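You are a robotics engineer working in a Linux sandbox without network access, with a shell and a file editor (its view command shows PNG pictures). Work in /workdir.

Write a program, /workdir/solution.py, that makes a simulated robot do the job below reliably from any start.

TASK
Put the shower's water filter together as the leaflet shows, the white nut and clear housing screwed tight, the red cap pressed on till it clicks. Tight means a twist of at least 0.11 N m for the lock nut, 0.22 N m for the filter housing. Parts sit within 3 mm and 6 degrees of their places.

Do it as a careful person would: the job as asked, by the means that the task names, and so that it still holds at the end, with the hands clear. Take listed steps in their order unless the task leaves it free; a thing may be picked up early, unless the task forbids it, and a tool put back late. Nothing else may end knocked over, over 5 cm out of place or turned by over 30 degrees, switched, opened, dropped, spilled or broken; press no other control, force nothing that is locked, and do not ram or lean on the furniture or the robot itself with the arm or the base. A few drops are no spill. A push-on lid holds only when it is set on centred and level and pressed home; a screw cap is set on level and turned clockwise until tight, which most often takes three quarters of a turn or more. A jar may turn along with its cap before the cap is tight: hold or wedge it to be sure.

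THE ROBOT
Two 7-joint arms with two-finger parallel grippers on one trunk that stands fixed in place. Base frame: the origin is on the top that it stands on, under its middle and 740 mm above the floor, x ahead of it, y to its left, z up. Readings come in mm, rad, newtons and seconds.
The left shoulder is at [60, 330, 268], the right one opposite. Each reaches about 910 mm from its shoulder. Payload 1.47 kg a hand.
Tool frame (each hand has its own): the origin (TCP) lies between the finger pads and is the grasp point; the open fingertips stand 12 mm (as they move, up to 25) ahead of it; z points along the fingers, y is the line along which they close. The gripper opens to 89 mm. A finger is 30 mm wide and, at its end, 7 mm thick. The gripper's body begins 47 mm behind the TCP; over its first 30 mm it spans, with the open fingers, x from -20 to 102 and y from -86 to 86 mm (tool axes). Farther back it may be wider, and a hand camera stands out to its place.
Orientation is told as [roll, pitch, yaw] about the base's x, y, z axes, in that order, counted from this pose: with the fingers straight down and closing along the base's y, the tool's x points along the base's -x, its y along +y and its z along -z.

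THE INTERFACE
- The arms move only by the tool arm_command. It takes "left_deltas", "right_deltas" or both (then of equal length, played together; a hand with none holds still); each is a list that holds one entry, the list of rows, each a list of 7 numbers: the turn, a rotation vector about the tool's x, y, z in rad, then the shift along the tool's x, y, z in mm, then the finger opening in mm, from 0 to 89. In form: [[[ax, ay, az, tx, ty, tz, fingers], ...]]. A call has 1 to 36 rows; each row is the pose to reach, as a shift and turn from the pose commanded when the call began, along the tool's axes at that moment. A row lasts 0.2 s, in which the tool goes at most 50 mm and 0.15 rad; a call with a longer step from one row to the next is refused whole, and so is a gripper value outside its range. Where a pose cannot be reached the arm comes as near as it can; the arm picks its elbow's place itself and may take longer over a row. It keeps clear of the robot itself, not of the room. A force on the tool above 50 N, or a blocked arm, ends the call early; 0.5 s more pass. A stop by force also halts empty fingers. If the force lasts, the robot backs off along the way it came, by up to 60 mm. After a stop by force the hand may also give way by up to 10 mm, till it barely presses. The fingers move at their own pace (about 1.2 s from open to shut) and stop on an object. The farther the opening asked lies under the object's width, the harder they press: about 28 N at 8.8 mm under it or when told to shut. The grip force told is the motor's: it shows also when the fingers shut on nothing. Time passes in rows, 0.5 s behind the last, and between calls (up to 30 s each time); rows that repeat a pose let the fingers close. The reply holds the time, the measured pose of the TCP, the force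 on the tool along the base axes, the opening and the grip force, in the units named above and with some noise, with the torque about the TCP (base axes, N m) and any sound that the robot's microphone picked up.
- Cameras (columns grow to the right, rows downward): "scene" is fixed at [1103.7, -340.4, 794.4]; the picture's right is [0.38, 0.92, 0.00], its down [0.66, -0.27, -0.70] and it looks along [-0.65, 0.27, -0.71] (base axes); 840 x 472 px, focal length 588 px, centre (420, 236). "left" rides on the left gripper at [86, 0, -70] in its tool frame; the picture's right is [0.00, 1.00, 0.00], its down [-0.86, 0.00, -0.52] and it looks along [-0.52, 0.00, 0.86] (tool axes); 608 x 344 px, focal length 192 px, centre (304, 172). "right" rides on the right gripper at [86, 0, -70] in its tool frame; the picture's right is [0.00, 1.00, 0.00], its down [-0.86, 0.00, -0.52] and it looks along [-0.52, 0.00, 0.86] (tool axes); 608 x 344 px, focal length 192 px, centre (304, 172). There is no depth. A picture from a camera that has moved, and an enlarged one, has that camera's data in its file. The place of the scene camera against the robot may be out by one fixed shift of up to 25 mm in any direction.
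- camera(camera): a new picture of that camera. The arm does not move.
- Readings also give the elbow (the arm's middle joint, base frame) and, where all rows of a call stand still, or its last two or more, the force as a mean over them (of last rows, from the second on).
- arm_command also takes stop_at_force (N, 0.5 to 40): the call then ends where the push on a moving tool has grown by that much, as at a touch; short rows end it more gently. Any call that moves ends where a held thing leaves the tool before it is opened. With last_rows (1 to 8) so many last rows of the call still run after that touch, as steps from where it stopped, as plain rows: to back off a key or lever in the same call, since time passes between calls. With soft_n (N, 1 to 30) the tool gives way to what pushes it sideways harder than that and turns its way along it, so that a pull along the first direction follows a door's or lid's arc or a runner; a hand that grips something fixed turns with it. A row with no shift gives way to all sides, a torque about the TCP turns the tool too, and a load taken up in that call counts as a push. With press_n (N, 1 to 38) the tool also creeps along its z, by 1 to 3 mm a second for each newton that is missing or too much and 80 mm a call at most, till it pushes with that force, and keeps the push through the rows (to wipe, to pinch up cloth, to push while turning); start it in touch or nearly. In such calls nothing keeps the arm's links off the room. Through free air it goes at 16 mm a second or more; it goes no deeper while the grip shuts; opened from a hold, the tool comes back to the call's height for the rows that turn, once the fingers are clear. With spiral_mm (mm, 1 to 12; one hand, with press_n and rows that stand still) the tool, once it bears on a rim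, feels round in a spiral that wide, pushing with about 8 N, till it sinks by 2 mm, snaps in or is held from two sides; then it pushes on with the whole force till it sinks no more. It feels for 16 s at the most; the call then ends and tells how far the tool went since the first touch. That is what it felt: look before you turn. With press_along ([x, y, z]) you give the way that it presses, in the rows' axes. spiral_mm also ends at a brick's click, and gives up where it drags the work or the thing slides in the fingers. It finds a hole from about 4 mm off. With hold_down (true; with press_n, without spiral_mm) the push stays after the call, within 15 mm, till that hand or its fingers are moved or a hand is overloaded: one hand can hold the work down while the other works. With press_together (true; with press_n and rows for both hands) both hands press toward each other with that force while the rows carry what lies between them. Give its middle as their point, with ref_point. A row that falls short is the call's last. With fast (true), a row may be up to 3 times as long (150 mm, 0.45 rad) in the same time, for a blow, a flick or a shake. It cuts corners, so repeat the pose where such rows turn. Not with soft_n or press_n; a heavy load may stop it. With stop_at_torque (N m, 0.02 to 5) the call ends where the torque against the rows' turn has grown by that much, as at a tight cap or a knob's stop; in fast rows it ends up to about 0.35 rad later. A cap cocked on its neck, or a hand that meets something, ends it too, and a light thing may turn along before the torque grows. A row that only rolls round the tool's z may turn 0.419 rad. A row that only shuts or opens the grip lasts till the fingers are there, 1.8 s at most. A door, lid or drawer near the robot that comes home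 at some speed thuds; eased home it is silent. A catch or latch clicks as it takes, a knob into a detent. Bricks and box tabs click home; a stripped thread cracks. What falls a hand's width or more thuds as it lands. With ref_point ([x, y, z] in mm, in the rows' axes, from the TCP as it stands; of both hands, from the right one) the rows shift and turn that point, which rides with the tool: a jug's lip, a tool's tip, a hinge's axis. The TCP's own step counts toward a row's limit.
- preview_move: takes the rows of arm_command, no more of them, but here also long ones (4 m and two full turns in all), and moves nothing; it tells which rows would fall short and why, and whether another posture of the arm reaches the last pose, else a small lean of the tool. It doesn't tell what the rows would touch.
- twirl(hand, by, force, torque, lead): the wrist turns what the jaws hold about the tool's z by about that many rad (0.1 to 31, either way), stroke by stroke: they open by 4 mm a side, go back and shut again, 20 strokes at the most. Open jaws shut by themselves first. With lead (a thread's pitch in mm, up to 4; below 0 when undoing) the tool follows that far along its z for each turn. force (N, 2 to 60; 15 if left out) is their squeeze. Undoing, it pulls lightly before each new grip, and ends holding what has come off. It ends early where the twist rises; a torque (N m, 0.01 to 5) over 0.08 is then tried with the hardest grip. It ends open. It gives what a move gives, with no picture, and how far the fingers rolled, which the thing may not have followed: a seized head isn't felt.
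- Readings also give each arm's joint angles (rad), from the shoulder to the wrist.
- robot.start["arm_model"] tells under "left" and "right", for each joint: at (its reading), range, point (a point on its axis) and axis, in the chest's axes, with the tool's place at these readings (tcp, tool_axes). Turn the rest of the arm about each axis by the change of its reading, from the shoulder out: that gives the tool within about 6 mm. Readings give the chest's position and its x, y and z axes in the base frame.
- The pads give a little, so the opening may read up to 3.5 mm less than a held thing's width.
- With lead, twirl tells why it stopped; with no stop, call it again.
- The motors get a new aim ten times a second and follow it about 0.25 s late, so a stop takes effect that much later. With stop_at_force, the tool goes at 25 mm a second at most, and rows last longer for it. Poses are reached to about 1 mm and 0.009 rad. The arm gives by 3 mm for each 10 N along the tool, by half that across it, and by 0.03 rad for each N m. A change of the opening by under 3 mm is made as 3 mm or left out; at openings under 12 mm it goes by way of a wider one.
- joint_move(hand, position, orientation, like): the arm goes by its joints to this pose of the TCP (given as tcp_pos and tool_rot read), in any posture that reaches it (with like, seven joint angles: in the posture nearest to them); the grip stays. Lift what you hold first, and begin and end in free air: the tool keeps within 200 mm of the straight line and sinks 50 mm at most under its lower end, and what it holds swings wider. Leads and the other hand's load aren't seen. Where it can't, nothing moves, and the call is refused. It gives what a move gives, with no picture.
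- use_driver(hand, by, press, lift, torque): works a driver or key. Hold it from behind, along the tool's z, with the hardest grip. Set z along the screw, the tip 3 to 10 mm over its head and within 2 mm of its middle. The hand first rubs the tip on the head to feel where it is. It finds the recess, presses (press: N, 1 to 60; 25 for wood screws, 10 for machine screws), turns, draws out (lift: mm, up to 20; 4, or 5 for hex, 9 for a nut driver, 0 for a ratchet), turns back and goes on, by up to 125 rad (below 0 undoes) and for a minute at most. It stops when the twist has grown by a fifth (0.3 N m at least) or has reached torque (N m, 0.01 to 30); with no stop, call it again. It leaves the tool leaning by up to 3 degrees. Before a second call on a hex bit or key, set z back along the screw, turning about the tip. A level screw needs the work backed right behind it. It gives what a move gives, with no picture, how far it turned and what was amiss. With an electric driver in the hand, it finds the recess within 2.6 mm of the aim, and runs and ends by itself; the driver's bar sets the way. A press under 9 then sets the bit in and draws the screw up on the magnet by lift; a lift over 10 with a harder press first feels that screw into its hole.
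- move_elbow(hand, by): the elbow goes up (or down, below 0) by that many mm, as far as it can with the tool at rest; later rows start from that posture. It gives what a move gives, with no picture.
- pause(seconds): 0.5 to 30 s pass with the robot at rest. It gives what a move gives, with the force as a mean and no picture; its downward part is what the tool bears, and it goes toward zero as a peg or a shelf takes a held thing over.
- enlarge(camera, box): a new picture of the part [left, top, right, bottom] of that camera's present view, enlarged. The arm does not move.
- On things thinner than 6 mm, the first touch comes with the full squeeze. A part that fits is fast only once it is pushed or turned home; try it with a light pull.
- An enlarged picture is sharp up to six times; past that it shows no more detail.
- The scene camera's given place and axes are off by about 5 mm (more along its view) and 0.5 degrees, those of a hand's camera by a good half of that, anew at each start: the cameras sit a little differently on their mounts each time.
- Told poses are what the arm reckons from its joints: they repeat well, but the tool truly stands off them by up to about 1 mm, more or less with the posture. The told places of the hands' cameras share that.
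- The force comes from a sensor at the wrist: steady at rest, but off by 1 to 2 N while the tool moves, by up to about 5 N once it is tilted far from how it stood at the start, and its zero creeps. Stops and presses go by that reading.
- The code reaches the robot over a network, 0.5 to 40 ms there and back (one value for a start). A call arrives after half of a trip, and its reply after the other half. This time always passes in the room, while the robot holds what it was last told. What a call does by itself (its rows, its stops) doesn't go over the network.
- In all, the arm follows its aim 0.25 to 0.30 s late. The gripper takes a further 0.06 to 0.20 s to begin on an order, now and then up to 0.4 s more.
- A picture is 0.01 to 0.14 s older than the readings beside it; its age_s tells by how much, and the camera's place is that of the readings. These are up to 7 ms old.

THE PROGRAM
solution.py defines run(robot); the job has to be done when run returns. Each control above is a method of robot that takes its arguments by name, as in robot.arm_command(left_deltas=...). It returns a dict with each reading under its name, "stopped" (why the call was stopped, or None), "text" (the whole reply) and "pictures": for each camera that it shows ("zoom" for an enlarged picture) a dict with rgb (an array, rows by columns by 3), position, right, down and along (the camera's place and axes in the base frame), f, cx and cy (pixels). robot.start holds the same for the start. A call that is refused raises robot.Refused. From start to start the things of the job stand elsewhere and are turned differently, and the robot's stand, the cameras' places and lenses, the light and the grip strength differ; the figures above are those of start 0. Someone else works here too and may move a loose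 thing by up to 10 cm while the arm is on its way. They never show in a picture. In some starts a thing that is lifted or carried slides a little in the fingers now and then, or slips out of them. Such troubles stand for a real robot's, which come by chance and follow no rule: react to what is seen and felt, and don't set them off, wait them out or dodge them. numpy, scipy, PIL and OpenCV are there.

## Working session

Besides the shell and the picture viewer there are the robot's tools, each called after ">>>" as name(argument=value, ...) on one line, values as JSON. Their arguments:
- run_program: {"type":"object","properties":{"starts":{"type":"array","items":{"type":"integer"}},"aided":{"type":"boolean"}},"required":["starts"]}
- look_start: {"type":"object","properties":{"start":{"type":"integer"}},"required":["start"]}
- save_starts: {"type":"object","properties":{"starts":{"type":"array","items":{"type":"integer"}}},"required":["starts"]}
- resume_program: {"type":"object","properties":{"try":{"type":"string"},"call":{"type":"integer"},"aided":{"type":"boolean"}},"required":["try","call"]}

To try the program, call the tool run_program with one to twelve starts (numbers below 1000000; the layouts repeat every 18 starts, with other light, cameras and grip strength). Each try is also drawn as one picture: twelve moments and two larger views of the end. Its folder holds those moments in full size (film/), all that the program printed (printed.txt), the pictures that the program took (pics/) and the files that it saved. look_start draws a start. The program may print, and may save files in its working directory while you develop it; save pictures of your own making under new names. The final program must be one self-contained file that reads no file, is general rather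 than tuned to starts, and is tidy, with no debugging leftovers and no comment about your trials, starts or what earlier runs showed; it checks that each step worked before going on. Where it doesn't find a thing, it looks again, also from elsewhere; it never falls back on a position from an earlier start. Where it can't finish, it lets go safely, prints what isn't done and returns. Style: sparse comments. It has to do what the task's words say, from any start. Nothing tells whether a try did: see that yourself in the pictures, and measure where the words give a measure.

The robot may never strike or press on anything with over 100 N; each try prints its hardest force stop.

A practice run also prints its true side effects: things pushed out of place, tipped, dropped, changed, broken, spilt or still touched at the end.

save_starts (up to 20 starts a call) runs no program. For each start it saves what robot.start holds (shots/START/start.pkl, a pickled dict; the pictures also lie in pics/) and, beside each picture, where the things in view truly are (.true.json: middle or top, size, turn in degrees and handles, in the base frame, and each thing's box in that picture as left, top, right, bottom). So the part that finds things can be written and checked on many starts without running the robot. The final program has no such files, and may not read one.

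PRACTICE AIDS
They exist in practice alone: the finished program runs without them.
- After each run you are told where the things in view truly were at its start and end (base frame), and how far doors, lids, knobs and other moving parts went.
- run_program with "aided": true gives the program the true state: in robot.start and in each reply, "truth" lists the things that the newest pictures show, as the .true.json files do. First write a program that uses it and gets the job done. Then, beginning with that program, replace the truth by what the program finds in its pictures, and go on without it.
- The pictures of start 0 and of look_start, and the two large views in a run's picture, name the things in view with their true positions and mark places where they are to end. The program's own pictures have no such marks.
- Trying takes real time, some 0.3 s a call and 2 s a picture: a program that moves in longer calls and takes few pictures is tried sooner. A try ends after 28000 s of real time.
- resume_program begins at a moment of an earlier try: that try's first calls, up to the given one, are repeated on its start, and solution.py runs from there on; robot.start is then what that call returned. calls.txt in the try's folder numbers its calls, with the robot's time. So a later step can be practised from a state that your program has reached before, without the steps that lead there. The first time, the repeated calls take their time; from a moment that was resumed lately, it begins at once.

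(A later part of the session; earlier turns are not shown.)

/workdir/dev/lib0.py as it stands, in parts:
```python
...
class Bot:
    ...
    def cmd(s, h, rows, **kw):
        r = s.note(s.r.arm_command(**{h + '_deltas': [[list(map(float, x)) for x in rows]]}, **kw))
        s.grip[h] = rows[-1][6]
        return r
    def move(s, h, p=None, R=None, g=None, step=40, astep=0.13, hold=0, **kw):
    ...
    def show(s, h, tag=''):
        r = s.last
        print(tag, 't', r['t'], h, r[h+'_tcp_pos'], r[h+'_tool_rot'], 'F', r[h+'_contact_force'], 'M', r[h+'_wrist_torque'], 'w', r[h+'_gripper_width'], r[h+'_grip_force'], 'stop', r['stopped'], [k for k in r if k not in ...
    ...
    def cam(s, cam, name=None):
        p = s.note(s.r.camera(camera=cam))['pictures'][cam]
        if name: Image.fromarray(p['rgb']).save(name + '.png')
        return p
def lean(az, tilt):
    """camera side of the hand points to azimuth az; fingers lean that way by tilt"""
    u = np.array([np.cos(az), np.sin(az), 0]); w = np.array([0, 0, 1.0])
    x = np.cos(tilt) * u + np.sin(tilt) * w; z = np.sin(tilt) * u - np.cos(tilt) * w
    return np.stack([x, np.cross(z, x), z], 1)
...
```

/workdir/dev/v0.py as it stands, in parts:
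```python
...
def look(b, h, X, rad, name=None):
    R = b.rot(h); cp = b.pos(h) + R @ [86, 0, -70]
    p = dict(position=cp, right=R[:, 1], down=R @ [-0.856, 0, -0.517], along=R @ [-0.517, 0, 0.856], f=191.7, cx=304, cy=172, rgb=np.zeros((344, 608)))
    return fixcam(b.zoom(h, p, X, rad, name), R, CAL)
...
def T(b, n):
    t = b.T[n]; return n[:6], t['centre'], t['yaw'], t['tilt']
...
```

View /tmp/m.png

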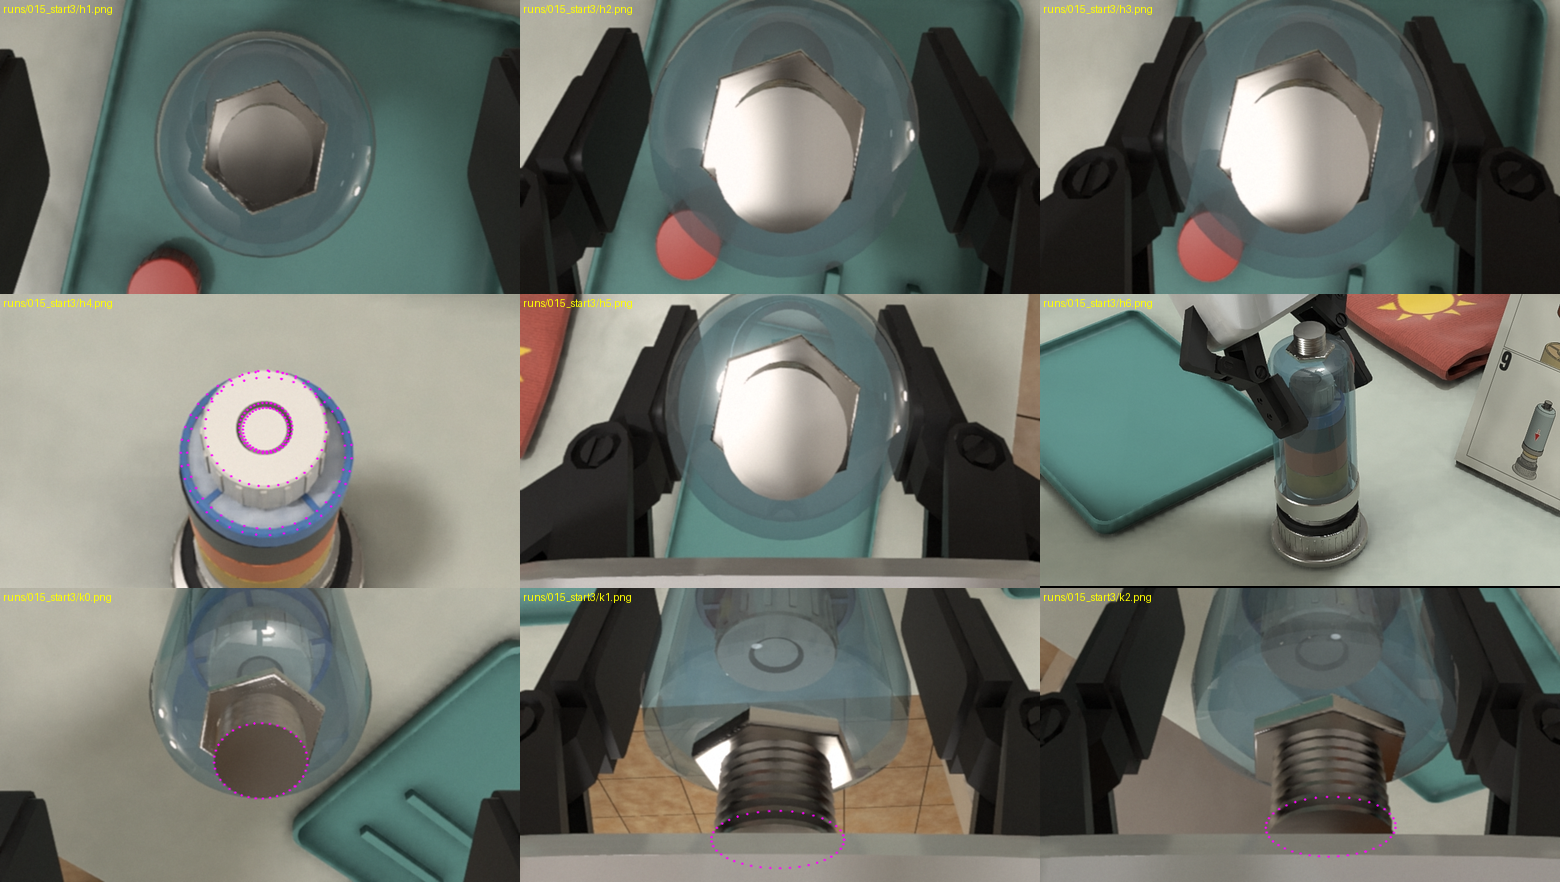

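```bash
cd /workdir; ls; ls dev runs; cat dev/lib0.py; cat dev/v0.py
```

```text
dev
pics
runs
shots
solution.py
start0
dev:
e1.py
e2.py
e3.py
e4.py
e5.py
e6.py
e7.py
e8.py
e9.py
lib0.py
mont.py
v0.py

runs:
002_start2
003_start3
004_start3
005_start3
006_start3
007_start3
008_start3
009_start3
010_start3
011_start3
012_start3
013_start3
014_start3
015_start3
import numpy as np, cv2, time
from PIL import Image
from scipy.spatial.transform import Rotation as Rot, Slerp
R0 = np.diag([-1.0, 1.0, -1.0])
def rot_of(rpy): return Rot.from_euler('xyz', rpy).as_matrix() @ R0
def rpy_of(R): return Rot.from_matrix(R @ R0).as_euler('xyz')
def down(yaw): return rot_of([0, 0, yaw])
def project(p, X):
    d = np.asarray(X, float) - p['position']
    z = d @ p['along']
    return np.stack([p['cx'] + p['f'] * (d @ p['right']) / z, p['cy'] + p['f'] * (d @ p['down']) / z], -1)
class Bot:
    def __init__(s, robot):
        s.r = robot; s.last = robot.start; s.T = {}; s.note(robot.start)
        s.grip = {h: min(89, robot.start[h+'_gripper_width']) for h in ('left', 'right')}
    def note(s, r):
        if 'left_tcp_pos' in r: s.last = r
        for t in r.get('truth', []) or []: s.T[t['name']] = t
        return r
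    def pos(s, h): return np.array(s.last[h + '_tcp_pos'], float)
    def rot(s, h): return rot_of(s.last[h + '_tool_rot'])
    def force(s, h): return np.array(s.last[h + '_contact_force'], float)
    def cmd(s, h, rows, **kw):
        r = s.note(s.r.arm_command(**{h + '_deltas': [[list(map(float, x)) for x in rows]]}, **kw))
        s.grip[h] = rows[-1][6]
        return r
    def move(s, h, p=None, R=None, g=None, step=40, astep=0.13, hold=0, **kw):
        p0, Ra = s.pos(h), s.rot(h)
        p = p0 if p is None else np.asarray(p, float)
        R = Ra if R is None else R
        g = s.grip[h] if g is None else g
        d = Ra.T @ (p - p0); w = Rot.from_matrix(Ra.T @ R).as_rotvec()
        n = int(max(1, np.ceil(np.linalg.norm(d) / step), np.ceil(np.linalg.norm(w) / astep)))
        if n + hold > 36:
            f = 0.5
            s.move(h, p0 + (p - p0) * f, Ra @ Rot.from_rotvec(w * f).as_matrix(), g, step, astep, **kw)
            return s.move(h, p, R, g, step, astep, hold, **kw)
        rows = [[*(w * k / n), *(d * k / n), g] for k in range(1, n + 1)]
        rows += [rows[-1]] * hold
        return s.cmd(h, rows, **kw)
    def show(s, h, tag=''):
        r = s.last
        print(tag, 't', r['t'], h, r[h+'_tcp_pos'], r[h+'_tool_rot'], 'F', r[h+'_contact_force'], 'M', r[h+'_wrist_torque'], 'w', r[h+'_gripper_width'], r[h+'_grip_force'], 'stop', r['stopped'], [k for k in r if k not in s.r.start], r.get('sound',''))
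    def zoom(s, cam, pic, X, rad, name=None):
        c = project(pic, X); d = (np.asarray(X) - pic['position']) @ pic['along']
        h = rad * pic['f'] / d
        H, W = pic['rgb'].shape[:2]
        box = [max(0, c[0]-h), max(0, c[1]-h), min(W, c[0]+h), min(H, c[1]+h)]
        p = s.note(s.r.enlarge(camera=cam, box=[int(round(x)) for x in box]))['pictures']['zoom']
        if name: Image.fromarray(p['rgb']).save(name + '.png')
        return p
    def cam(s, cam, name=None):
        p = s.note(s.r.camera(camera=cam))['pictures'][cam]
        if name: Image.fromarray(p['rgb']).save(name + '.png')
        return p
def lean(az, tilt):
    """camera side of the hand points to azimuth az; fingers lean that way by tilt"""
    u = np.array([np.cos(az), np.sin(az), 0]); w = np.array([0, 0, 1.0])
    x = np.cos(tilt) * u + np.sin(tilt) * w; z = np.sin(tilt) * u - np.cos(tilt) * w
    return np.stack([x, np.cross(z, x), z], 1)
class Kin:
    def __init__(s, start, h):
        m = start['arm_model'][h]
        c = np.array(start['chest position'])
        s.at = np.array(m['at']); s.lim = np.array(m['range']); s.P = np.array(m['point']) + c
        s.A = np.array(m['axis']); s.A /= np.linalg.norm(s.A, axis=1)[:, None]
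        s.tcp = np.array(m['tcp']) + c; s.R = Rot.from_matrix(np.array(m['tool_axes']).T).as_matrix()
        s.K = np.array([[[0, -a[2], a[1]], [a[2], 0, -a[0]], [-a[1], a[0], 0]] for a in s.A]); s.K2 = s.K @ s.K
    def fk(s, q):
        d = q - s.at
        E = np.eye(3) + np.sin(d)[:, None, None] * s.K + (1 - np.cos(d))[:, None, None] * s.K2
        R = np.eye(3); t = np.zeros(3); P = np.zeros((7, 3)); A = np.zeros((7, 3))
        for i in range(7):
            P[i] = R @ s.P[i] + t; A[i] = R @ s.A[i]
            R = R @ E[i]; t = P[i] - R @ s.P[i]
        return R @ s.tcp + t, R @ s.R, P, A
    def ik(s, p, R, q, n=60, rest=None):
        q = np.array(q, float)
        for k in range(n):
            pc, Rc, P, A = s.fk(q)
            e = np.r_[(p - pc) / 200, Rot.from_matrix(R @ Rc.T).as_rotvec()]
            if np.linalg.norm(e) < 2e-3: return q
            J = np.vstack([np.cross(A, pc - P).T / 200, A.T])
            Ji = J.T @ np.linalg.inv(J @ J.T + 2e-3 * np.eye(6))
            dq = Ji @ e
            if rest is not None and k < n // 2: dq += 0.3 * (np.eye(7) - Ji @ J) @ (rest - q)
            dq *= min(1, 0.4 / np.abs(dq).max())
            q = np.clip(q + dq, s.lim[:, 0] + 0.03, s.lim[:, 1] - 0.03)
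        return None
def _jm(s, h, p, R, like=None):
    if not hasattr(s, 'kin'): s.kin = {k: Kin(s.r.start, k) for k in ('left', 'right')}
    k = s.kin[h]; p = np.asarray(p, float)
    if like is None:
        a = np.arctan2(p[1] - k.P[0][1], p[0] - k.P[0][0]) * k.A[0][2]
        rest = np.array([a, 0, 0, 2.2, 0, 0.6, 0.])
        like = k.ik(p, R, rest, 100, rest)
    t0 = s.last['t']
    r = s.note(s.r.joint_move(hand=h, position=list(map(float, p)), orientation=list(map(float, rpy_of(R))), like=list(map(float, like))))
    print('jm', np.round(like, 2), r[h + '_joint angles'], round(r['t'] - t0, 1))
    return r
Bot.jm = _jm
def _show(s, h, tag=''):
    r = s.last
    print(tag, 't', r['t'], h[0], r[h+'_tcp_pos'], r[h+'_tool_rot'], 'F', r[h+'_contact_force'], 'M', r[h+'_wrist_torque'], 'w', r[h+'_gripper_width'], r[h+'_grip_force'], (r['stopped'] or '')[:70], [k for k in r if k not in s.r.start and 'joints allow' not in k and 'mean force' not in k and 'stopped in' not in k], r.get('sound',''))
Bot.show = _show
from scipy.optimize import least_squares
def fixcam(p, Rt, cal):
    q = dict(p); E = Rt @ Rot.from_rotvec(cal[3:]).as_matrix() @ Rt.T
    q['position'] = p['position'] + Rt @ cal[:3]
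    for k in ('right', 'down', 'along'): q[k] = E @ p[k]
    return q
def rays(p, uv):
    uv = np.asarray(uv, float)
    return p['along'] + ((uv[..., :1] - p['cx']) * p['right'] + (uv[..., 1:] - p['cy']) * p['down']) / p['f']
def on_plane(p, uv, z):
    d = rays(p, uv)
    return p['position'] + d * ((z - p['position'][2]) / d[..., 2])[..., None]
def sample(img, uv):
    uv = (uv - 0.5).astype(np.float32)
    return cv2.remap(img, uv[..., 0], uv[..., 1], cv2.INTER_LINEAR, borderMode=cv2.BORDER_REPLICATE)
def polar(p, c, z, rs, n=72):
    a = np.arange(n) * 2 * np.pi / n
    X = np.stack([c[0] + np.outer(np.cos(a), rs), c[1] + np.outer(np.sin(a), rs), np.full((n, len(rs)), z)], -1)
    uv = project(p, X)
    if 'sm' not in p: p['sm'] = cv2.GaussianBlur(p['rgb'].astype(np.float32), (0, 0), 1.2)
    return sample(p['sm'], uv), uv
def edge_pts(p, c, z, r, w, n=72):
    rs = r + np.arange(-w, w + 1e-6, 0.1)
    v, uv = polar(p, c, z, rs, n)
    g = np.linalg.norm(np.gradient(v, axis=1), axis=2)
    k = g[:, 1:-1].argmax(1) + 1; i = np.arange(n)
    ok = (g[i, k] >= g[i, k - 1]) & (g[i, k] >= g[i, k + 1])
    H, W = p['rgb'].shape[:2]; u = uv[i, k]
    ok &= (u[:, 0] > 2) & (u[:, 0] < W - 2) & (u[:, 1] > 2) & (u[:, 1] < H - 2)
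    return u[ok], g[i, k][ok]
def flat(p, c, z, half, res):
    t = np.arange(-round(half / res), round(half / res) + 1) * res
    X = np.stack([*np.meshgrid(c[0] + t, c[1] + t, indexing='ij'), np.full((len(t), len(t)), float(z))], -1)
    uv = project(p, X)
    px = res * p['f'] / np.linalg.norm(np.r_[c[:2], z] - p['position'])
    im = cv2.GaussianBlur(p['rgb'].astype(np.float32), (0, 0), max(0.9, 0.6 * px))
    return sample(im, uv)
def circle_map(p, c, circles, w, res, n=60):
    m = round(w / res); S = np.zeros((2 * m + 1, 2 * m + 1), np.float32); G = {}
    for r, z in circles:
        if z not in G:
            half = w + max(a for a, b in circles if b == z) + 3 * res
            im = np.log(flat(p, c, z, half, res) + 12)
            G[z] = cv2.Sobel(im, -1, 0, 1) / 8 / res, cv2.Sobel(im, -1, 1, 0) / 8 / res
        gx, gy = G[z]; o = gx.shape[0] // 2
        xx, xy, yy = (gx * gx).mean(2), (gx * gy).mean(2), (gy * gy).mean(2)
        k = 1 / (xx + yy + 0.03 ** 2) ** 0.5 / ((xx + yy) ** 0.5 + 0.15)
        A, B = (xx - yy) * k, 2 * xy * k
        for a in (np.arange(n) + 0.3) * 2 * np.pi / n:
            i, j = o + round(r * np.cos(a) / res), o + round(r * np.sin(a) / res)
            S += np.cos(2 * a) * A[i - m:i + m + 1, j - m:j + m + 1] + np.sin(2 * a) * B[i - m:i + m + 1, j - m:j + m + 1]
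    return S / n / len(circles)
def fit(p, c, circles, w=6):
    c = np.array(c[:2], float)
    for w_, res in ((w, 0.4), (0.8, 0.1)):
        S = circle_map(p, c, circles, w_, res)
        i = np.array(np.unravel_index(S.argmax(), S.shape))
        c = c + (i - S.shape[0] // 2) * res
    return c, float(S.max())
BASE = [(33.7, 5.0), (28.3, 23.0), (23.6, 41.6), (5.3, 137)]
def draw(p, c, circles, name):
    im = p['rgb'].copy(); a = np.linspace(0, 2 * np.pi, 40)
    for r, z in circles:
        for u in project(p, np.stack([c[0] + r * np.cos(a), c[1] + r * np.sin(a), a * 0 + z], 1)):
            cv2.circle(im, tuple(np.round((u - 0.5) * 8).astype(int).tolist()), 6, (255, 0, 255), -1, cv2.LINE_AA, 3)
    Image.fromarray(im).save(name + '.png')
def corner(g, tilt):
    tip = np.interp(g, [0, 14, 28, 42, 50, 60, 75, 89], [24.3, 24.8, 24.8, 23.6, 22.7, 20.6, 17, 12])
    return tip * np.sin(tilt) - 15 * np.cos(tilt), tip * np.cos(tilt) + 15 * np.sin(tilt)
CAL = np.array([-1.248, 0.692, -0.827, 0.0033, 0.001, 0.009])
def look(b, h, X, rad, name=None):
    R = b.rot(h); cp = b.pos(h) + R @ [86, 0, -70]
    p = dict(position=cp, right=R[:, 1], down=R @ [-0.856, 0, -0.517], along=R @ [-0.517, 0, 0.856], f=191.7, cx=304, cy=172, rgb=np.zeros((344, 608)))
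    return fixcam(b.zoom(h, p, X, rad, name), R, CAL)
def settle(b, h, p, R=None, n=3):
    for k in range(n):
        b.move(h, p, R)
        if np.linalg.norm((b.pos(h) - p)[:2]) < 0.3: break
def solve(b, h, p, R):
    if not hasattr(b, 'kin'): b.kin = {k: Kin(b.r.start, k) for k in ('left', 'right')}
    k = b.kin[h]; a = np.arctan2(p[1] - k.P[0][1], p[0] - k.P[0][0]) * k.A[0][2]
    best = None; rng = np.random.default_rng(0)
    rest = np.array([a, 0, 0, 2.2, 0, 0.6, 0.])
    for i in range(12):
        s = rest + (rng.normal(size=7) * [.5, .3, .5, .3, .7, .4, 1.5] if i else 0)
        q = k.ik(np.asarray(p, float), R, s, 60, rest)
        if q is not None:
            c = np.sum(((q - rest) * [1, .5, 1, .5, .7, .5, .3]) ** 2)
            if best is None or c < best[0]: best = c, q
    return best[1]
def go(b, h, p, R):
    return b.jm(h, p, R, solve(b, h, p, R))
def T(b, n):
    t = b.T[n]; return n[:6], t['centre'], t['yaw'], t['tilt']
def turn(b, h, a, g, step=0.4, hold=0, lead=0, **kw):
    n = int(np.ceil(abs(a) / step))
    rows = [[0, 0, a * k / n, 0, 0, lead * a / 6.283 * k / n, g] for k in range(1, n + 1)]
    return b.cmd(h, rows + [rows[-1]] * hold, **kw)
def azim(R): return np.arctan2(R[1, 0], R[0, 0])
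def wrap(a): return (a + np.pi) % (2 * np.pi) - np.pi
def bear(b, h, F, g=0):
    P = b.pos(h); R = b.rot(h); f0 = b.force(h)
    for k in range(4):
        f = b.force(h) - f0
        if f[2] > F - 2.5: break
        d = np.r_[(P - b.pos(h))[:2] * 1.0, -min(2.5, (F - f[2]) * 0.25)]
        w = Rot.from_matrix(b.rot(h).T @ R).as_rotvec() * [1, 1, 0]
        b.cmd(h, [[*w, *(b.rot(h).T @ d), g]]); b.show(h, 'bear')
```

```bash
cd /workdir; for f in dev/e7.py dev/e8.py dev/e9.py; do echo "#### $f"; cat $f; done; tail -60 runs/015_start3/printed.txt; tail -30 runs/015_start3/calls.txt
```

```text
#### dev/e7.py
def T(b, n):
    t = b.T[n]; return n[:6], t['centre'], t['yaw'], t['tilt']
def run(robot):
    b = Bot(robot); sc = b.cam('scene')
    B = np.array([460, -145, 0.]); h = 'right'
    n = 'lock nut'; c = np.array(b.T[n]['centre']); az = 1.57; R = lean(az, 0)
    go(b, h, [c[0], c[1], 210], R)
    b.move(h, [c[0], c[1], 80], R, g=40); b.show(h, n)
    C = lambda z: [(6.1, z), (14.0, z)]
    p = look(b, h, c, 25); c2, s = fit(p, c, C(20)); print(c2, s)
    tgt = np.r_[c2, 4 + 3 + 24.8]
    b.move(h, tgt + [0, 0, 20], R); b.move(h, tgt, R, stop_at_force=4); b.show(h)
    b.move(h, g=0, hold=2); b.show(h)
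    off = np.r_[c2, 20] - b.pos(h)
    b.move(h, np.r_[tgt[:2], 200], R); b.show(h); print(T(b, n))
    az = 0.3; R2 = lean(az, 0); u = np.array([np.cos(az), np.sin(az), 0]); off = R2 @ R.T @ off; R = R2
    go(b, h, np.r_[B[:2], 200] - u * 70, R)
    b.move(h, np.r_[B[:2], 145 + 16] - off - u * 70, R)
    CB = [BASE[0], BASE[3], (19.45, 122), (21.05, 122)]
    p = look(b, h, B + [0, 0, 100], 40); B2, s = fit(p, B, CB); print(B2, s); draw(p, B2, CB, 'a1')
    X = b.pos(h) + off
    p = look(b, h, X, 25); c3, s = fit(p, X, C(X[2])); print(c3 - X[:2], s); draw(p, c3, C(X[2]), 'a2')
    off[:2] = c3 - b.pos(h)[:2]
    b.move(h, np.r_[B2, 143 + 16] - off, R); settle(b, h, np.r_[B2, 141 + 16] - off, R); b.show(h); print(T(b, n), T(b, 'water filter base'))
    look(b, h, np.r_[B2, 150], 25, 'a3')
    b.move(h, np.r_[B2, 136] - off, R, step=1, stop_at_force=3); b.show(h); print(b.pos(h) + off, T(b, n))
    b.zoom('scene', sc, B + [0, 0, 130], 40, 'a4')
    for k in range(4):
        r = b.note(robot.twirl(hand=h, by=12, force=15, torque=0.16, lead=2.0)); b.show(h); print(r['text'].split('\nt:')[0][:400]); 
        b.zoom('scene', sc, B + [0, 0, 130], 40, f'b{k}'); print(T(b, n), T(b, 'water filter base'))
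    print(r['text'])
#### dev/e8.py
def run(robot):
    b = Bot(robot); h = 'right'; n = 'lock nut'
    b.grip[h] = 42
    def tr():
        b.cam('scene'); print('   ', T(b, n), T(b, 'water filter base'))
    P = b.pos(h); az0 = 0.3; top = 143
    turn(b, h, -wrap(azim(b.rot(h)) - az0) * -1 - 2.0, 38); b.show(h)
    def centre(top):
        C = [(6.1, top), (14.0, top), (19.45, 122), (21.05, 122)]
        p = look(b, h, np.r_[b.pos(h)[:2], top], 25); c, s = fit(p, b.pos(h), C[:2]); print('centre', c, s); draw(p, c, C, f'c{int(top*10)}')
        return c
    for k, (a0, a) in enumerate([(2.0, 4.0), (0.9, 3.2), (2.2, 4.5), (1.0, 3.2), (2.0, 2.0)]):
        R = lean(az0 + a0, 0)
        turn(b, h, -wrap(az0 + a0 - azim(b.rot(h))) if k == 0 else -(a0 - a1), 38)
        c = centre(top)
        b.move(h, np.r_[c, top + 14.5], R); b.show(h, 'back')
        n_ = int(np.ceil(a / 0.41)); dz = min(a / 6.283 * 2, top - 138)
        rows = [[0, 0, 0, 0, 0, 0, 0]] + [[0, 0, a * i / n_, 0, 0, dz * i / n_, 0] for i in range(1, n_ + 1)]
        rows += [rows[-1], rows[-1][:6] + [38]]
        b.cmd(h, rows); b.show(h, 'turn'); top -= dz; a1 = a0 - a; tr()
    turn(b, h, -(1.0 - a1), 38)
    c = centre(top)
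    b.move(h, np.r_[c, top + 14.5], lean(az0 + 1.0, 0)); b.show(h, 'back')
    b.move(h, g=0); b.show(h)
    bear(b, h, 15)
    for k in range(8):
        r = turn(b, h, 0.12, 0, step=0.04, lead=2); b.show(h)
        if k % 2: tr()
        if b.last['right_wrist_torque'][2] > 0.2: break
    tr()
#### dev/e9.py
import pickle
def run(robot):
    b = Bot(robot); h = 'right'; n = 'filter housing'; sc = b.cam('scene'); D = []
    def tr():
        b.cam('scene'); print('   ', T(b, n), T(b, 'water filter base'), b.T['sealing ring']['foot_top_z'])
    def lk(tag, X, rad):
        p = look(b, h, X, rad, tag); D.append(dict(tag=tag, pic=p, X=X, tcp=b.pos(h), R=b.rot(h))); return p
    b.move(h, g=40); b.move(h, b.pos(h) + [0, 0, 80])
    B = np.array(b.T['water filter base']['centre']) * [1, 1, 0]
    c = np.array(b.T[n]['centre']); az = 0.2; R = lean(az, 0.7); u = np.array([np.cos(az), np.sin(az), 0])
    go(b, h, [c[0], c[1], 240], R); b.move(h, [c[0], c[1], 190], R, g=75)
    p = lk('h1', np.r_[c[:2], 130], 35); c2, s = fit(p, c, [(10.45, 142)]); print(c2, s)
    b.move(h, np.r_[c2, 102], R, step=10, stop_at_force=4); b.show(h)
    p = lk('h2', np.r_[c[:2], 135], 25); print(fit(p, c, [(10.45, 142)]))
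    b.move(h, g=0); b.show(h)
    p = lk('h3', np.r_[c[:2], 135], 25); c3, s = fit(p, c, [(10.45, 142)]); print(c3, s)
    off = np.r_[c3, 4] - b.pos(h)
    b.move(h, np.r_[c2, 260], R); b.show(h); print(T(b, n))
    b.move(h, np.r_[B[:2], 255] - u * 110, R)
    CB = [(5.3, 137), (6.1, 138), (14, 138), (19.45, 122), (21.05, 122)]
    p = lk('h4', B + [0, 0, 130], 35); B2, s = fit(p, B, CB); print(B2, s); draw(p, B2, CB, 'h4')
    X = b.pos(h) + off + [0, 0, 138]
    p = lk('h5', X, 25); c3, s = fit(p, X, [(10.45, X[2])]); print(c3 - X[:2], s)
    b.move(h, np.r_[B2, 152] - off, R); b.move(h, np.r_[B2, 142] - off, R); b.show(h); tr()
    b.move(h, np.r_[B2, 50] - off, R, step=5, stop_at_force=3); b.show(h)
    b.move(h, np.r_[B2, 30] - off, R, step=1, stop_at_force=3); b.show(h); print(b.pos(h) + off); tr()
    b.zoom('scene', sc, B + [0, 0, 90], 100, 'h6')
    b.move(h, g=75); tr()
    top = (b.pos(h) + off)[2] + 138
    b.move(h, np.r_[B2, top + 45], R); az0 = 0.3
    b.move(h, np.r_[B2, top + 45], lean(az0 + 2, 0))
    a1 = 2
    for k, (a0, a) in enumerate([(2.0, 4.5), (1.2, 3.5), (2.2, 4.5)]):
        R = lean(az0 + a0, 0)
        if k: turn(b, h, -(a0 - a1), 68)
        p = lk(f'k{k}', np.r_[b.pos(h)[:2], top - 10], 35); c, s = fit(p, b.pos(h), [(10.45, top)]); print(c, s); draw(p, c, [(10.45, top)], f'k{k}')
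        b.move(h, np.r_[c, top - 38], R, g=68); b.show(h, 'back')
        n_ = int(np.ceil(a / 0.41)); dz = a / 6.283 * 2
        rows = [[0, 0, 0, 0, 0, 0, 0]] + [[0, 0, a * i / n_, 0, 0, dz * i / n_, 0] for i in range(1, n_ + 1)]
        b.cmd(h, rows); b.show(h, 'turn'); b.move(h, g=68); a1 = a0 - a; tr(); top = b.T[n]['foot_top_z'][1]
    pickle.dump(D, open('D.pkl', 'wb'))
jm [ 0.26  0.49 -0.03  1.65 -0.04  0.3   0.07] [0.251, 0.496, -0.019, 1.649, -0.042, 0.298, 0.07] 1.7
[ 770.8 -160.3] 0.4876638352870941
 t 343.9 r [770.4, -160.3, 101.0] [0.0, 0.701, -2.937] F [0.3, 0.6, -0.2] M [-0.06, 0.01, -0.04] w 74.9 0.1  [] 
(array([ 770.9, -160.3]), 0.6920782923698425)
 t 346.0 r [770.5, -160.7, 101.3] [0.0, 0.701, -2.937] F [-0.2, 0.3, 0.0] M [-0.04, -0.04, -0.04] w 55.4 22.3  [] 
[ 770.8 -159.5] 0.6909435391426086
 t 347.7 r [770.8, -159.9, 260.1] [0.002, 0.697, -2.946] F [0.0, 0.6, -1.2] M [-0.06, -0.03, -0.04] w 55.4 22.6  [] 
('filter', [773.0, -159.0, 232.0], 90.0, 1)
[ 462.5 -141.5] 0.6450597047805786
[0.5 0.1] 0.6449329257011414
 t 353.0 r [461.5, -143.0, 240.0] [0.002, 0.7, -2.941] F [0.2, 0.4, -0.8] M [-0.07, 0.04, -0.03] w 55.4 22.4  [] 
    ('filter', [463.0, -142.0, 213.0], 90.0, 0) ('water ', [464.0, -141.0, 69.0], -152.0, 0) [24.0, 30.0]
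 t 357.4 r [462.6, -142.3, 147.7] [0.005, 0.702, -2.938] F [0.0, 0.7, -1.6] M [-0.06, -0.05, -0.05] w 55.4 22.8  [] 
 t 360.8 r [461.7, -142.7, 135.1] [-0.003, 0.698, -2.944] F [0.0, 0.9, -2.3] M [-0.06, -0.22, -0.03] w 55.4 22.9 stopped in row 15 (right hand): the force on the tool changed by as mu [] 
[ 462.  -141.5   37.8]
    ('filter', [463.0, -141.0, 108.0], 90.0, 0) ('water ', [463.0, -141.0, 69.0], -152.0, 0) [24.0, 30.0]
    ('filter', [463.0, -141.0, 108.0], 90.0, 0) ('water ', [463.0, -141.0, 69.0], -152.0, 0) [24.0, 30.0]
[ 462.5 -141.4] 0.6820780038833618
back t 368.8 r [463.3, -143.0, 136.8] [-0.007, -0.005, -0.836] F [0.1, 0.5, -0.5] M [-0.09, 0.01, 0.01] w 68.0 0.1  [] 
turn t 372.4 r [462.2, -142.1, 136.2] [-0.002, 0.004, 0.942] F [-0.8, 0.9, -0.4] M [-0.01, 0.06, -0.01] w 56.9 22.7  [] 
    ('filter', [462.0, -143.0, 107.0], -168.0, 0) ('water ', [462.0, -143.0, 69.0], 66.0, 0) [24.0, 30.0]
[ 462.2 -139. ] 0.20750315487384796
back t 377.1 r [462.2, -139.3, 137.2] [0.002, 0.005, -1.642] F [-0.3, 0.8, -0.1] M [-0.12, -0.06, 0.02] w 68.4 0.0  [] 
turn t 380.0 r [462.4, -139.4, 137.0] [0.005, -0.007, 1.138] F [-0.1, 1.1, -0.7] M [-0.08, -0.08, 0.0] w 56.2 22.4  [] 
    ('filter', [465.0, -135.0, 106.0], -9.0, 0) ('water ', [465.0, -135.0, 69.0], -35.0, 0) [24.0, 30.0]
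[ 461.8 -132.8] 0.27657264471054077
back t 385.0 r [462.2, -132.9, 137.0] [0.0, 0.002, -0.646] F [-0.3, 0.3, -0.2] M [-0.04, -0.06, 0.0] w 67.7 0.1  [] 
turn t 388.6 r [462.4, -132.9, 135.6] [0.004, -0.007, 1.139] F [-0.1, 0.2, -0.4] M [-0.08, -0.06, -0.01] w 56.2 22.8  [] 
    ('filter', [465.0, -130.0, 105.0], 93.0, 0) ('water ', [465.0, -130.0, 69.0], 175.0, 0) [24.0, 30.0]
216 350.6 s enlarge
217 350.9 s enlarge
218 352.2 s arm_command
219 353.0 s arm_command
220 353.0 s camera
221 357.4 s arm_command
222 360.8 s arm_command
223 360.8 s camera
224 360.9 s enlarge
225 362.2 s arm_command
226 362.3 s camera
227 363.4 s arm_command
228 367.4 s arm_command
229 367.4 s enlarge
230 368.8 s arm_command
231 372.4 s arm_command
232 373.4 s arm_command
233 373.4 s camera
234 376.0 s arm_command
235 376.1 s enlarge
236 377.1 s arm_command
237 380.0 s arm_command
238 381.0 s arm_command
239 381.0 s camera
240 384.0 s arm_command
241 384.0 s enlarge
242 385.0 s arm_command
243 388.6 s arm_command
244 389.8 s arm_command
245 389.8 s camera
```

```bash
cd /workdir; ls shots/3 shots/3/pics; cat shots/3/pics/*scene.true.json | head -150; ls runs/015_start3 runs/015_start3/film
```

```text
shots/3:
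pics
start.pkl

shots/3/pics:
000_left.json
000_left.png
000_left.true.json
000_right.json
000_right.png
000_right.true.json
000_scene.json
000_scene.png
000_scene.true.json
{"time_s": 0.0, "things": [{"name": "water filter base", "centre": [460.0, -146.0, 69.0], "size": [70.0, 70.0, 137.0], "yaw": 72.0, "tilt": 0, "foot_top_z": [0.0, 137.0], "box": [362, 233, 408, 324]}, {"name": "sealing ring", "centre": [660.0, -216.0, 14.0], "size": [58.0, 57.0, 6.0], "yaw": 90.0, "tilt": 0, "foot_top_z": [11.0, 17.0], "box": [411, 388, 457, 426]}, {"name": "steel strainer", "centre": [325.0, -140.0, 9.0], "size": [43.0, 41.0, 10.0], "yaw": 90.0, "tilt": 0, "foot_top_z": [4.0, 14.0], "box": [326, 251, 352, 271]}, {"name": "gold cartridge", "centre": [199.0, -300.0, 10.0], "size": [43.0, 41.0, 20.0], "yaw": -11.0, "tilt": 0, "foot_top_z": [0.0, 20.0], "box": [202, 250, 231, 275]}, {"name": "orange cartridge", "centre": [250.0, -140.0, 14.0], "size": [43.0, 41.0, 20.0], "yaw": 90.0, "tilt": 0, "foot_top_z": [4.0, 24.0], "box": [302, 226, 328, 250]}, {"name": "black cartridge", "centre": [325.0, -220.0, 14.0], "size": [43.0, 41.0, 20.0], "yaw": 90.0, "tilt": 0, "foot_top_z": [4.0, 24.0], "box": [282, 265, 311, 291]}, {"name": "sediment pad", "centre": [118.0, -75.0, 5.0], "size": [43.0, 41.0, 10.0], "yaw": 72.0, "tilt": 0, "foot_top_z": [0.0, 10.0], "box": [297, 190, 320, 206]}, {"name": "lock nut", "centre": [635.0, -135.0, 12.0], "size": [29.0, 28.0, 16.0], "yaw": 90.0, "tilt": 0, "foot_top_z": [4.0, 20.0], "box": [457, 354, 479, 378]}, {"name": "filter housing", "centre": [772.0, -160.0, 73.0], "size": [57.0, 56.0, 138.0], "yaw": 90.0, "tilt": 0, "foot_top_z": [4.0, 142.0], "box": [505, 360, 565, 467]}, {"name": "dust cap", "centre": [698.0, -135.0, 12.0], "size": [27.0, 27.0, 16.0],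 "yaw": 90.0, "tilt": 0, "foot_top_z": [4.0, 20.0], "box": [490, 382, 512, 406]}, {"name": "small red t-shirt", "centre": [296.0, 146.0, 11.0], "corners": [[386.0, 46.0, 17.0], [393.0, 249.0, 2.0], [201.0, 246.0, 10.0], [208.0, 51.0, 19.0]], "top_z": 34.0, "own_corners": [[269.0, 255.0, 12.0], [343.0, 255.0, 8.0], [362.0, 176.0, 9.0], [231.0, 174.0, 11.0]], "lies_open": 0.27, "neck": [291.0, 258.0, 8.0], "box": [388, 154, 488, 235]}, {"name": "filter leaflet", "centre": [650.0, 124.0, 133.0], "size": [420.0, 193.0, 265.0], "yaw": 12.0, "tilt": 0, "foot_top_z": [0.0, 265.0], "box": [452, 92, 813, 401]}, {"name": "filter layer tray", "centre": [250.0, -180.0, 7.0], "size": [240.0, 170.0, 13.0], "yaw": 0.0, "tilt": 0, "foot_top_z": [0.0, 13.0], "box": [220, 202, 374, 308]}]}runs/015_start3:
D.pkl
calls.txt
film
film.png
h1.png
h2.png
h3.png
h4.png
h5.png
h6.png
k0.png
k1.png
k2.png
pics
printed.txt
solution.py

runs/015_start3/film:
00_282s.png
01_297s.png
02_315s.png
03_334s.png
04_334s.png
05_352s.png
06_353s.png
07_361s.png
08_362s.png
09_381s.png
10_390s.png
11_390s.png
```

View /workdir/start0/pics/000_scene.png

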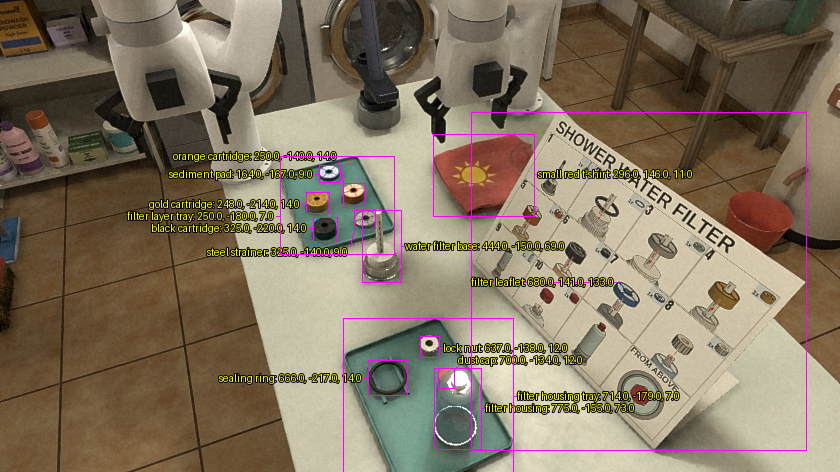

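```bash
cd /workdir; cat > dev/e10.py <<'EOF'
def run(robot):
    b = Bot(robot); h = 'right'; n = 'filter housing'; b.grip[h] = 75
    def tr():
        b.cam('scene'); print('   ', T(b, n), T(b, 'water filter base'), b.T[n]['foot_top_z'], b.T['sealing ring']['foot_top_z'])
    c = np.array([462.5, -141.4]); top = 176; az0 = 0.3
    b.move(h, np.r_[c, top - 38], lean(az0 + 2.3, 0), g=68); b.show(h); print(b.last['right_joint angles'])
    for k in range(6):
        a = 4.7; n_ = 12; lead = 2.5 * a / 6.283; push = 2.5
        rows = [[0, 0, 0, 0, 0, 0, 0], [0, 0, 0, 0, 0, push, 0]] + [[0, 0, a * i / n_, 0, 0, push + lead * i / n_, 0] for i in range(1, n_ + 1)]
        b.cmd(h, rows); b.show(h, 'turn')
        b.cmd(h, [[0, 0, 0, 0, 0, -push, 0], [0, 0, 0, 0, 0, -push, 68]] + [[0, 0, -a * i / n_, 0, 0, -push, 68] for i in range(1, n_ + 1)]); b.show(h, 'back')
        tr()
        if k in (0, 5): look(b, h, np.r_[c, 40], 60, f'k{k}'); b.cam(h, f'w{k}')
EOF
cat dev/lib0.py dev/v0.py dev/e10.py > solution.py
```

```text
(no output)
```

>>> resume_program(try="015_start3", call=228, aided=true)

```text
start 3: the program ran to its end; ended at 417 s after 23 calls; force stops 0; side effects: none; picture: runs/016_start3/film.png
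truly, at the start (base frame, mm): water filter base middle [460.0, -146.0, 69.0], turned 72.0 degrees; sealing ring middle [660.0, -216.0, 14.0], turned 90.0 degrees; steel strainer middle [325.0, -140.0, 9.0], turned 90.0 degrees; gold cartridge middle [199.0, -300.0, 10.0], turned -11.0 degrees; orange cartridge middle [250.0, -140.0, 14.0], turned 90.0 degrees; black cartridge middle [325.0, -220.0, 14.0], turned 90.0 degrees; sediment pad middle [118.0, -75.0, 5.0], turned 72.0 degrees; lock nut middle [635.0, -135.0, 12.0], turned 90.0 degrees; filter housing middle [772.0, -160.0, 73.0], turned 90.0 degrees; dust cap middle [698.0, -135.0, 12.0], turned 90.0 degrees; small red t-shirt middle [296.0, 146.0, 11.0], its own corners (two of the hem, then the upper outer ends) [[269.0, 255.0, 12.0], [343.0, 255.0, 8.0], [362.0, 176.0, 9.0], [231.0, 174.0, 11.0]], the middle of its top edge [291.0, 258.0, 8.0], 27% lying open; filter leaflet middle [650.0, 124.0, 133.0], turned 12.0 degrees; filter layer tray middle [250.0, -180.0, 7.0], turned 0.0 degrees
truly, at the end (base frame, mm): water filter base middle [465.0, -142.0, 69.0], turned 38.0 degrees; sealing ring middle [466.0, -142.0, 27.0], turned 58.0 degrees; steel strainer middle [465.0, -142.0, 47.0], turned 163.0 degrees; gold cartridge middle [465.0, -143.0, 62.0], turned 97.0 degrees; orange cartridge middle [465.0, -143.0, 82.0], turned 161.0 degrees; black cartridge middle [465.0, -143.0, 102.0], turned 161.0 degrees; sediment pad middle [465.0, -142.0, 117.0], turned -119.0 degrees; lock nut middle [465.0, -142.0, 130.0], turned -25.0 degrees; filter housing middle [465.0, -142.0, 99.0], turned -85.0 degrees; dust cap middle [698.0, -135.0, 12.0], turned 90.0 degrees; filter layer tray middle [250.0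, -180.0, 7.0], turned 0.0 degrees; filter housing tray middle [710.0, -180.0, 7.0], turned 0.0 degrees; filter leaflet middle [650.0, 124.0, 133.0], turned 12.0 degrees; small red t-shirt middle [296.0, 146.0, 11.0], its own corners (two of the hem, then the upper outer ends) [[269.0, 255.0, 12.0], [343.0, 255.0, 8.0], [362.0, 176.0, 9.0], [231.0, 174.0, 11.0]], the middle of its top edge [291.0, 258.0, 8.0], 27% lying open
 t 369.4 r [462.8, -141.2, 138.7] [0.0, -0.002, -0.541] F [0.0, 0.6, -0.3] M [-0.1, 0.0, 0.01] w 68.4 0.1  [] 
[1.337, 0.061, -0.904, 2.272, 0.063, 0.833, -2.21]
turn t 373.3 r [463.7, -141.6, 136.0] [-0.002, 0.005, 1.042] F [0.9, -0.7, 3.2] M [-0.1, 0.02, 0.03] w 56.9 23.3  [] 
back t 377.9 r [462.2, -142.0, 135.3] [-0.002, -0.007, -0.539] F [-0.1, 0.2, -0.3] M [-0.03, -0.01, 0.01] w 68.0 0.1  [] 
    ('filter', [464.0, -142.0, 106.0], -179.0, 0) ('water ', [464.0, -142.0, 69.0], -161.0, 0) [37.0, 175.0] [24.0, 30.0]
turn t 382.0 r [463.3, -142.0, 133.1] [0.0, -0.002, 1.045] F [-0.4, 1.7, 3.6] M [0.06, 0.23, 0.05] w 56.5 22.8  [] 
back t 385.7 r [462.7, -141.9, 133.9] [-0.005, -0.003, -0.536] F [-0.6, 0.8, 0.1] M [-0.11, -0.09, 0.0] w 68.0 0.0  [] 
    ('filter', [464.0, -141.0, 104.0], -89.0, 0) ('water ', [464.0, -141.0, 69.0], -175.0, 0) [35.0, 173.0] [24.0, 30.0]
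turn t 389.5 r [463.4, -142.2, 131.5] [0.0, 0.004, 1.042] F [-0.8, 0.2, 3.9] M [-0.12, -0.06, 0.01] w 56.5 22.3  [] 
back t 393.3 r [463.2, -141.9, 132.2] [-0.001, -0.004, -0.532] F [-0.6, 0.5, 0.3] M [-0.06, -0.08, 0.01] w 68.0 0.0  [] 
    ('filter', [464.0, -142.0, 102.0], 2.0, 0) ('water ', [464.0, -142.0, 69.0], 177.0, 0) [33.0, 171.0] [24.0, 30.0]
turn t 397.3 r [462.6, -141.8, 129.6] [0.002, -0.002, 1.049] F [-2.0, -0.6, 4.1] M [-0.02, -0.02, 0.02] w 56.9 22.6  [] 
back t 400.8 r [462.8, -141.7, 130.1] [0.0, -0.005, -0.539] F [-0.3, 0.6, -0.3] M [-0.09, -0.04, 0.01] w 68.0 0.0  [] 
    ('filter', [463.0, -142.0, 99.0], 93.0, 0) ('water ', [463.0, -142.0, 69.0], 167.0, 0) [30.0, 168.0] [24.0, 30.0]
turn t 404.6 r [463.6, -141.3, 129.1] [-0.002, 0.002, 1.051] F [-0.6, 0.9, 5.8] M [-0.02, 0.05, 0.11] w 56.5 22.1  [] 
back t 408.4 r [462.6, -142.0, 128.0] [0.0, -0.005, -0.539] F [0.3, -0.2, -0.3] M [0.01, 0.03, 0.02] w 67.7 0.1  [] 
    ('filter', [464.0, -142.0, 99.0], -175.0, 0) ('water ', [464.0, -142.0, 69.0], -52.0, 0) [30.0, 168.0] [24.0, 30.0]
turn t 412.6 r [463.8, -142.3, 128.1] [-0.002, 0.002, 1.044] F [-0.6, 1.0, 7.8] M [-0.14, 0.11, 0.17] w 56.9 23.0  [] 
back t 416.4 r [462.6, -142.0, 126.2] [-0.002, -0.004, -0.537] F [-0.2, 0.9, 0.1] M [-0.14, -0.04, 0.0] w 68.4 0.0  [] 
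    ('filter', [465.0, -142.0, 99.0], -85.0, 0) ('water ', [465.0, -142.0, 69.0], 38.0, 0) [30.0, 168.0] [24.0, 30.0]
```

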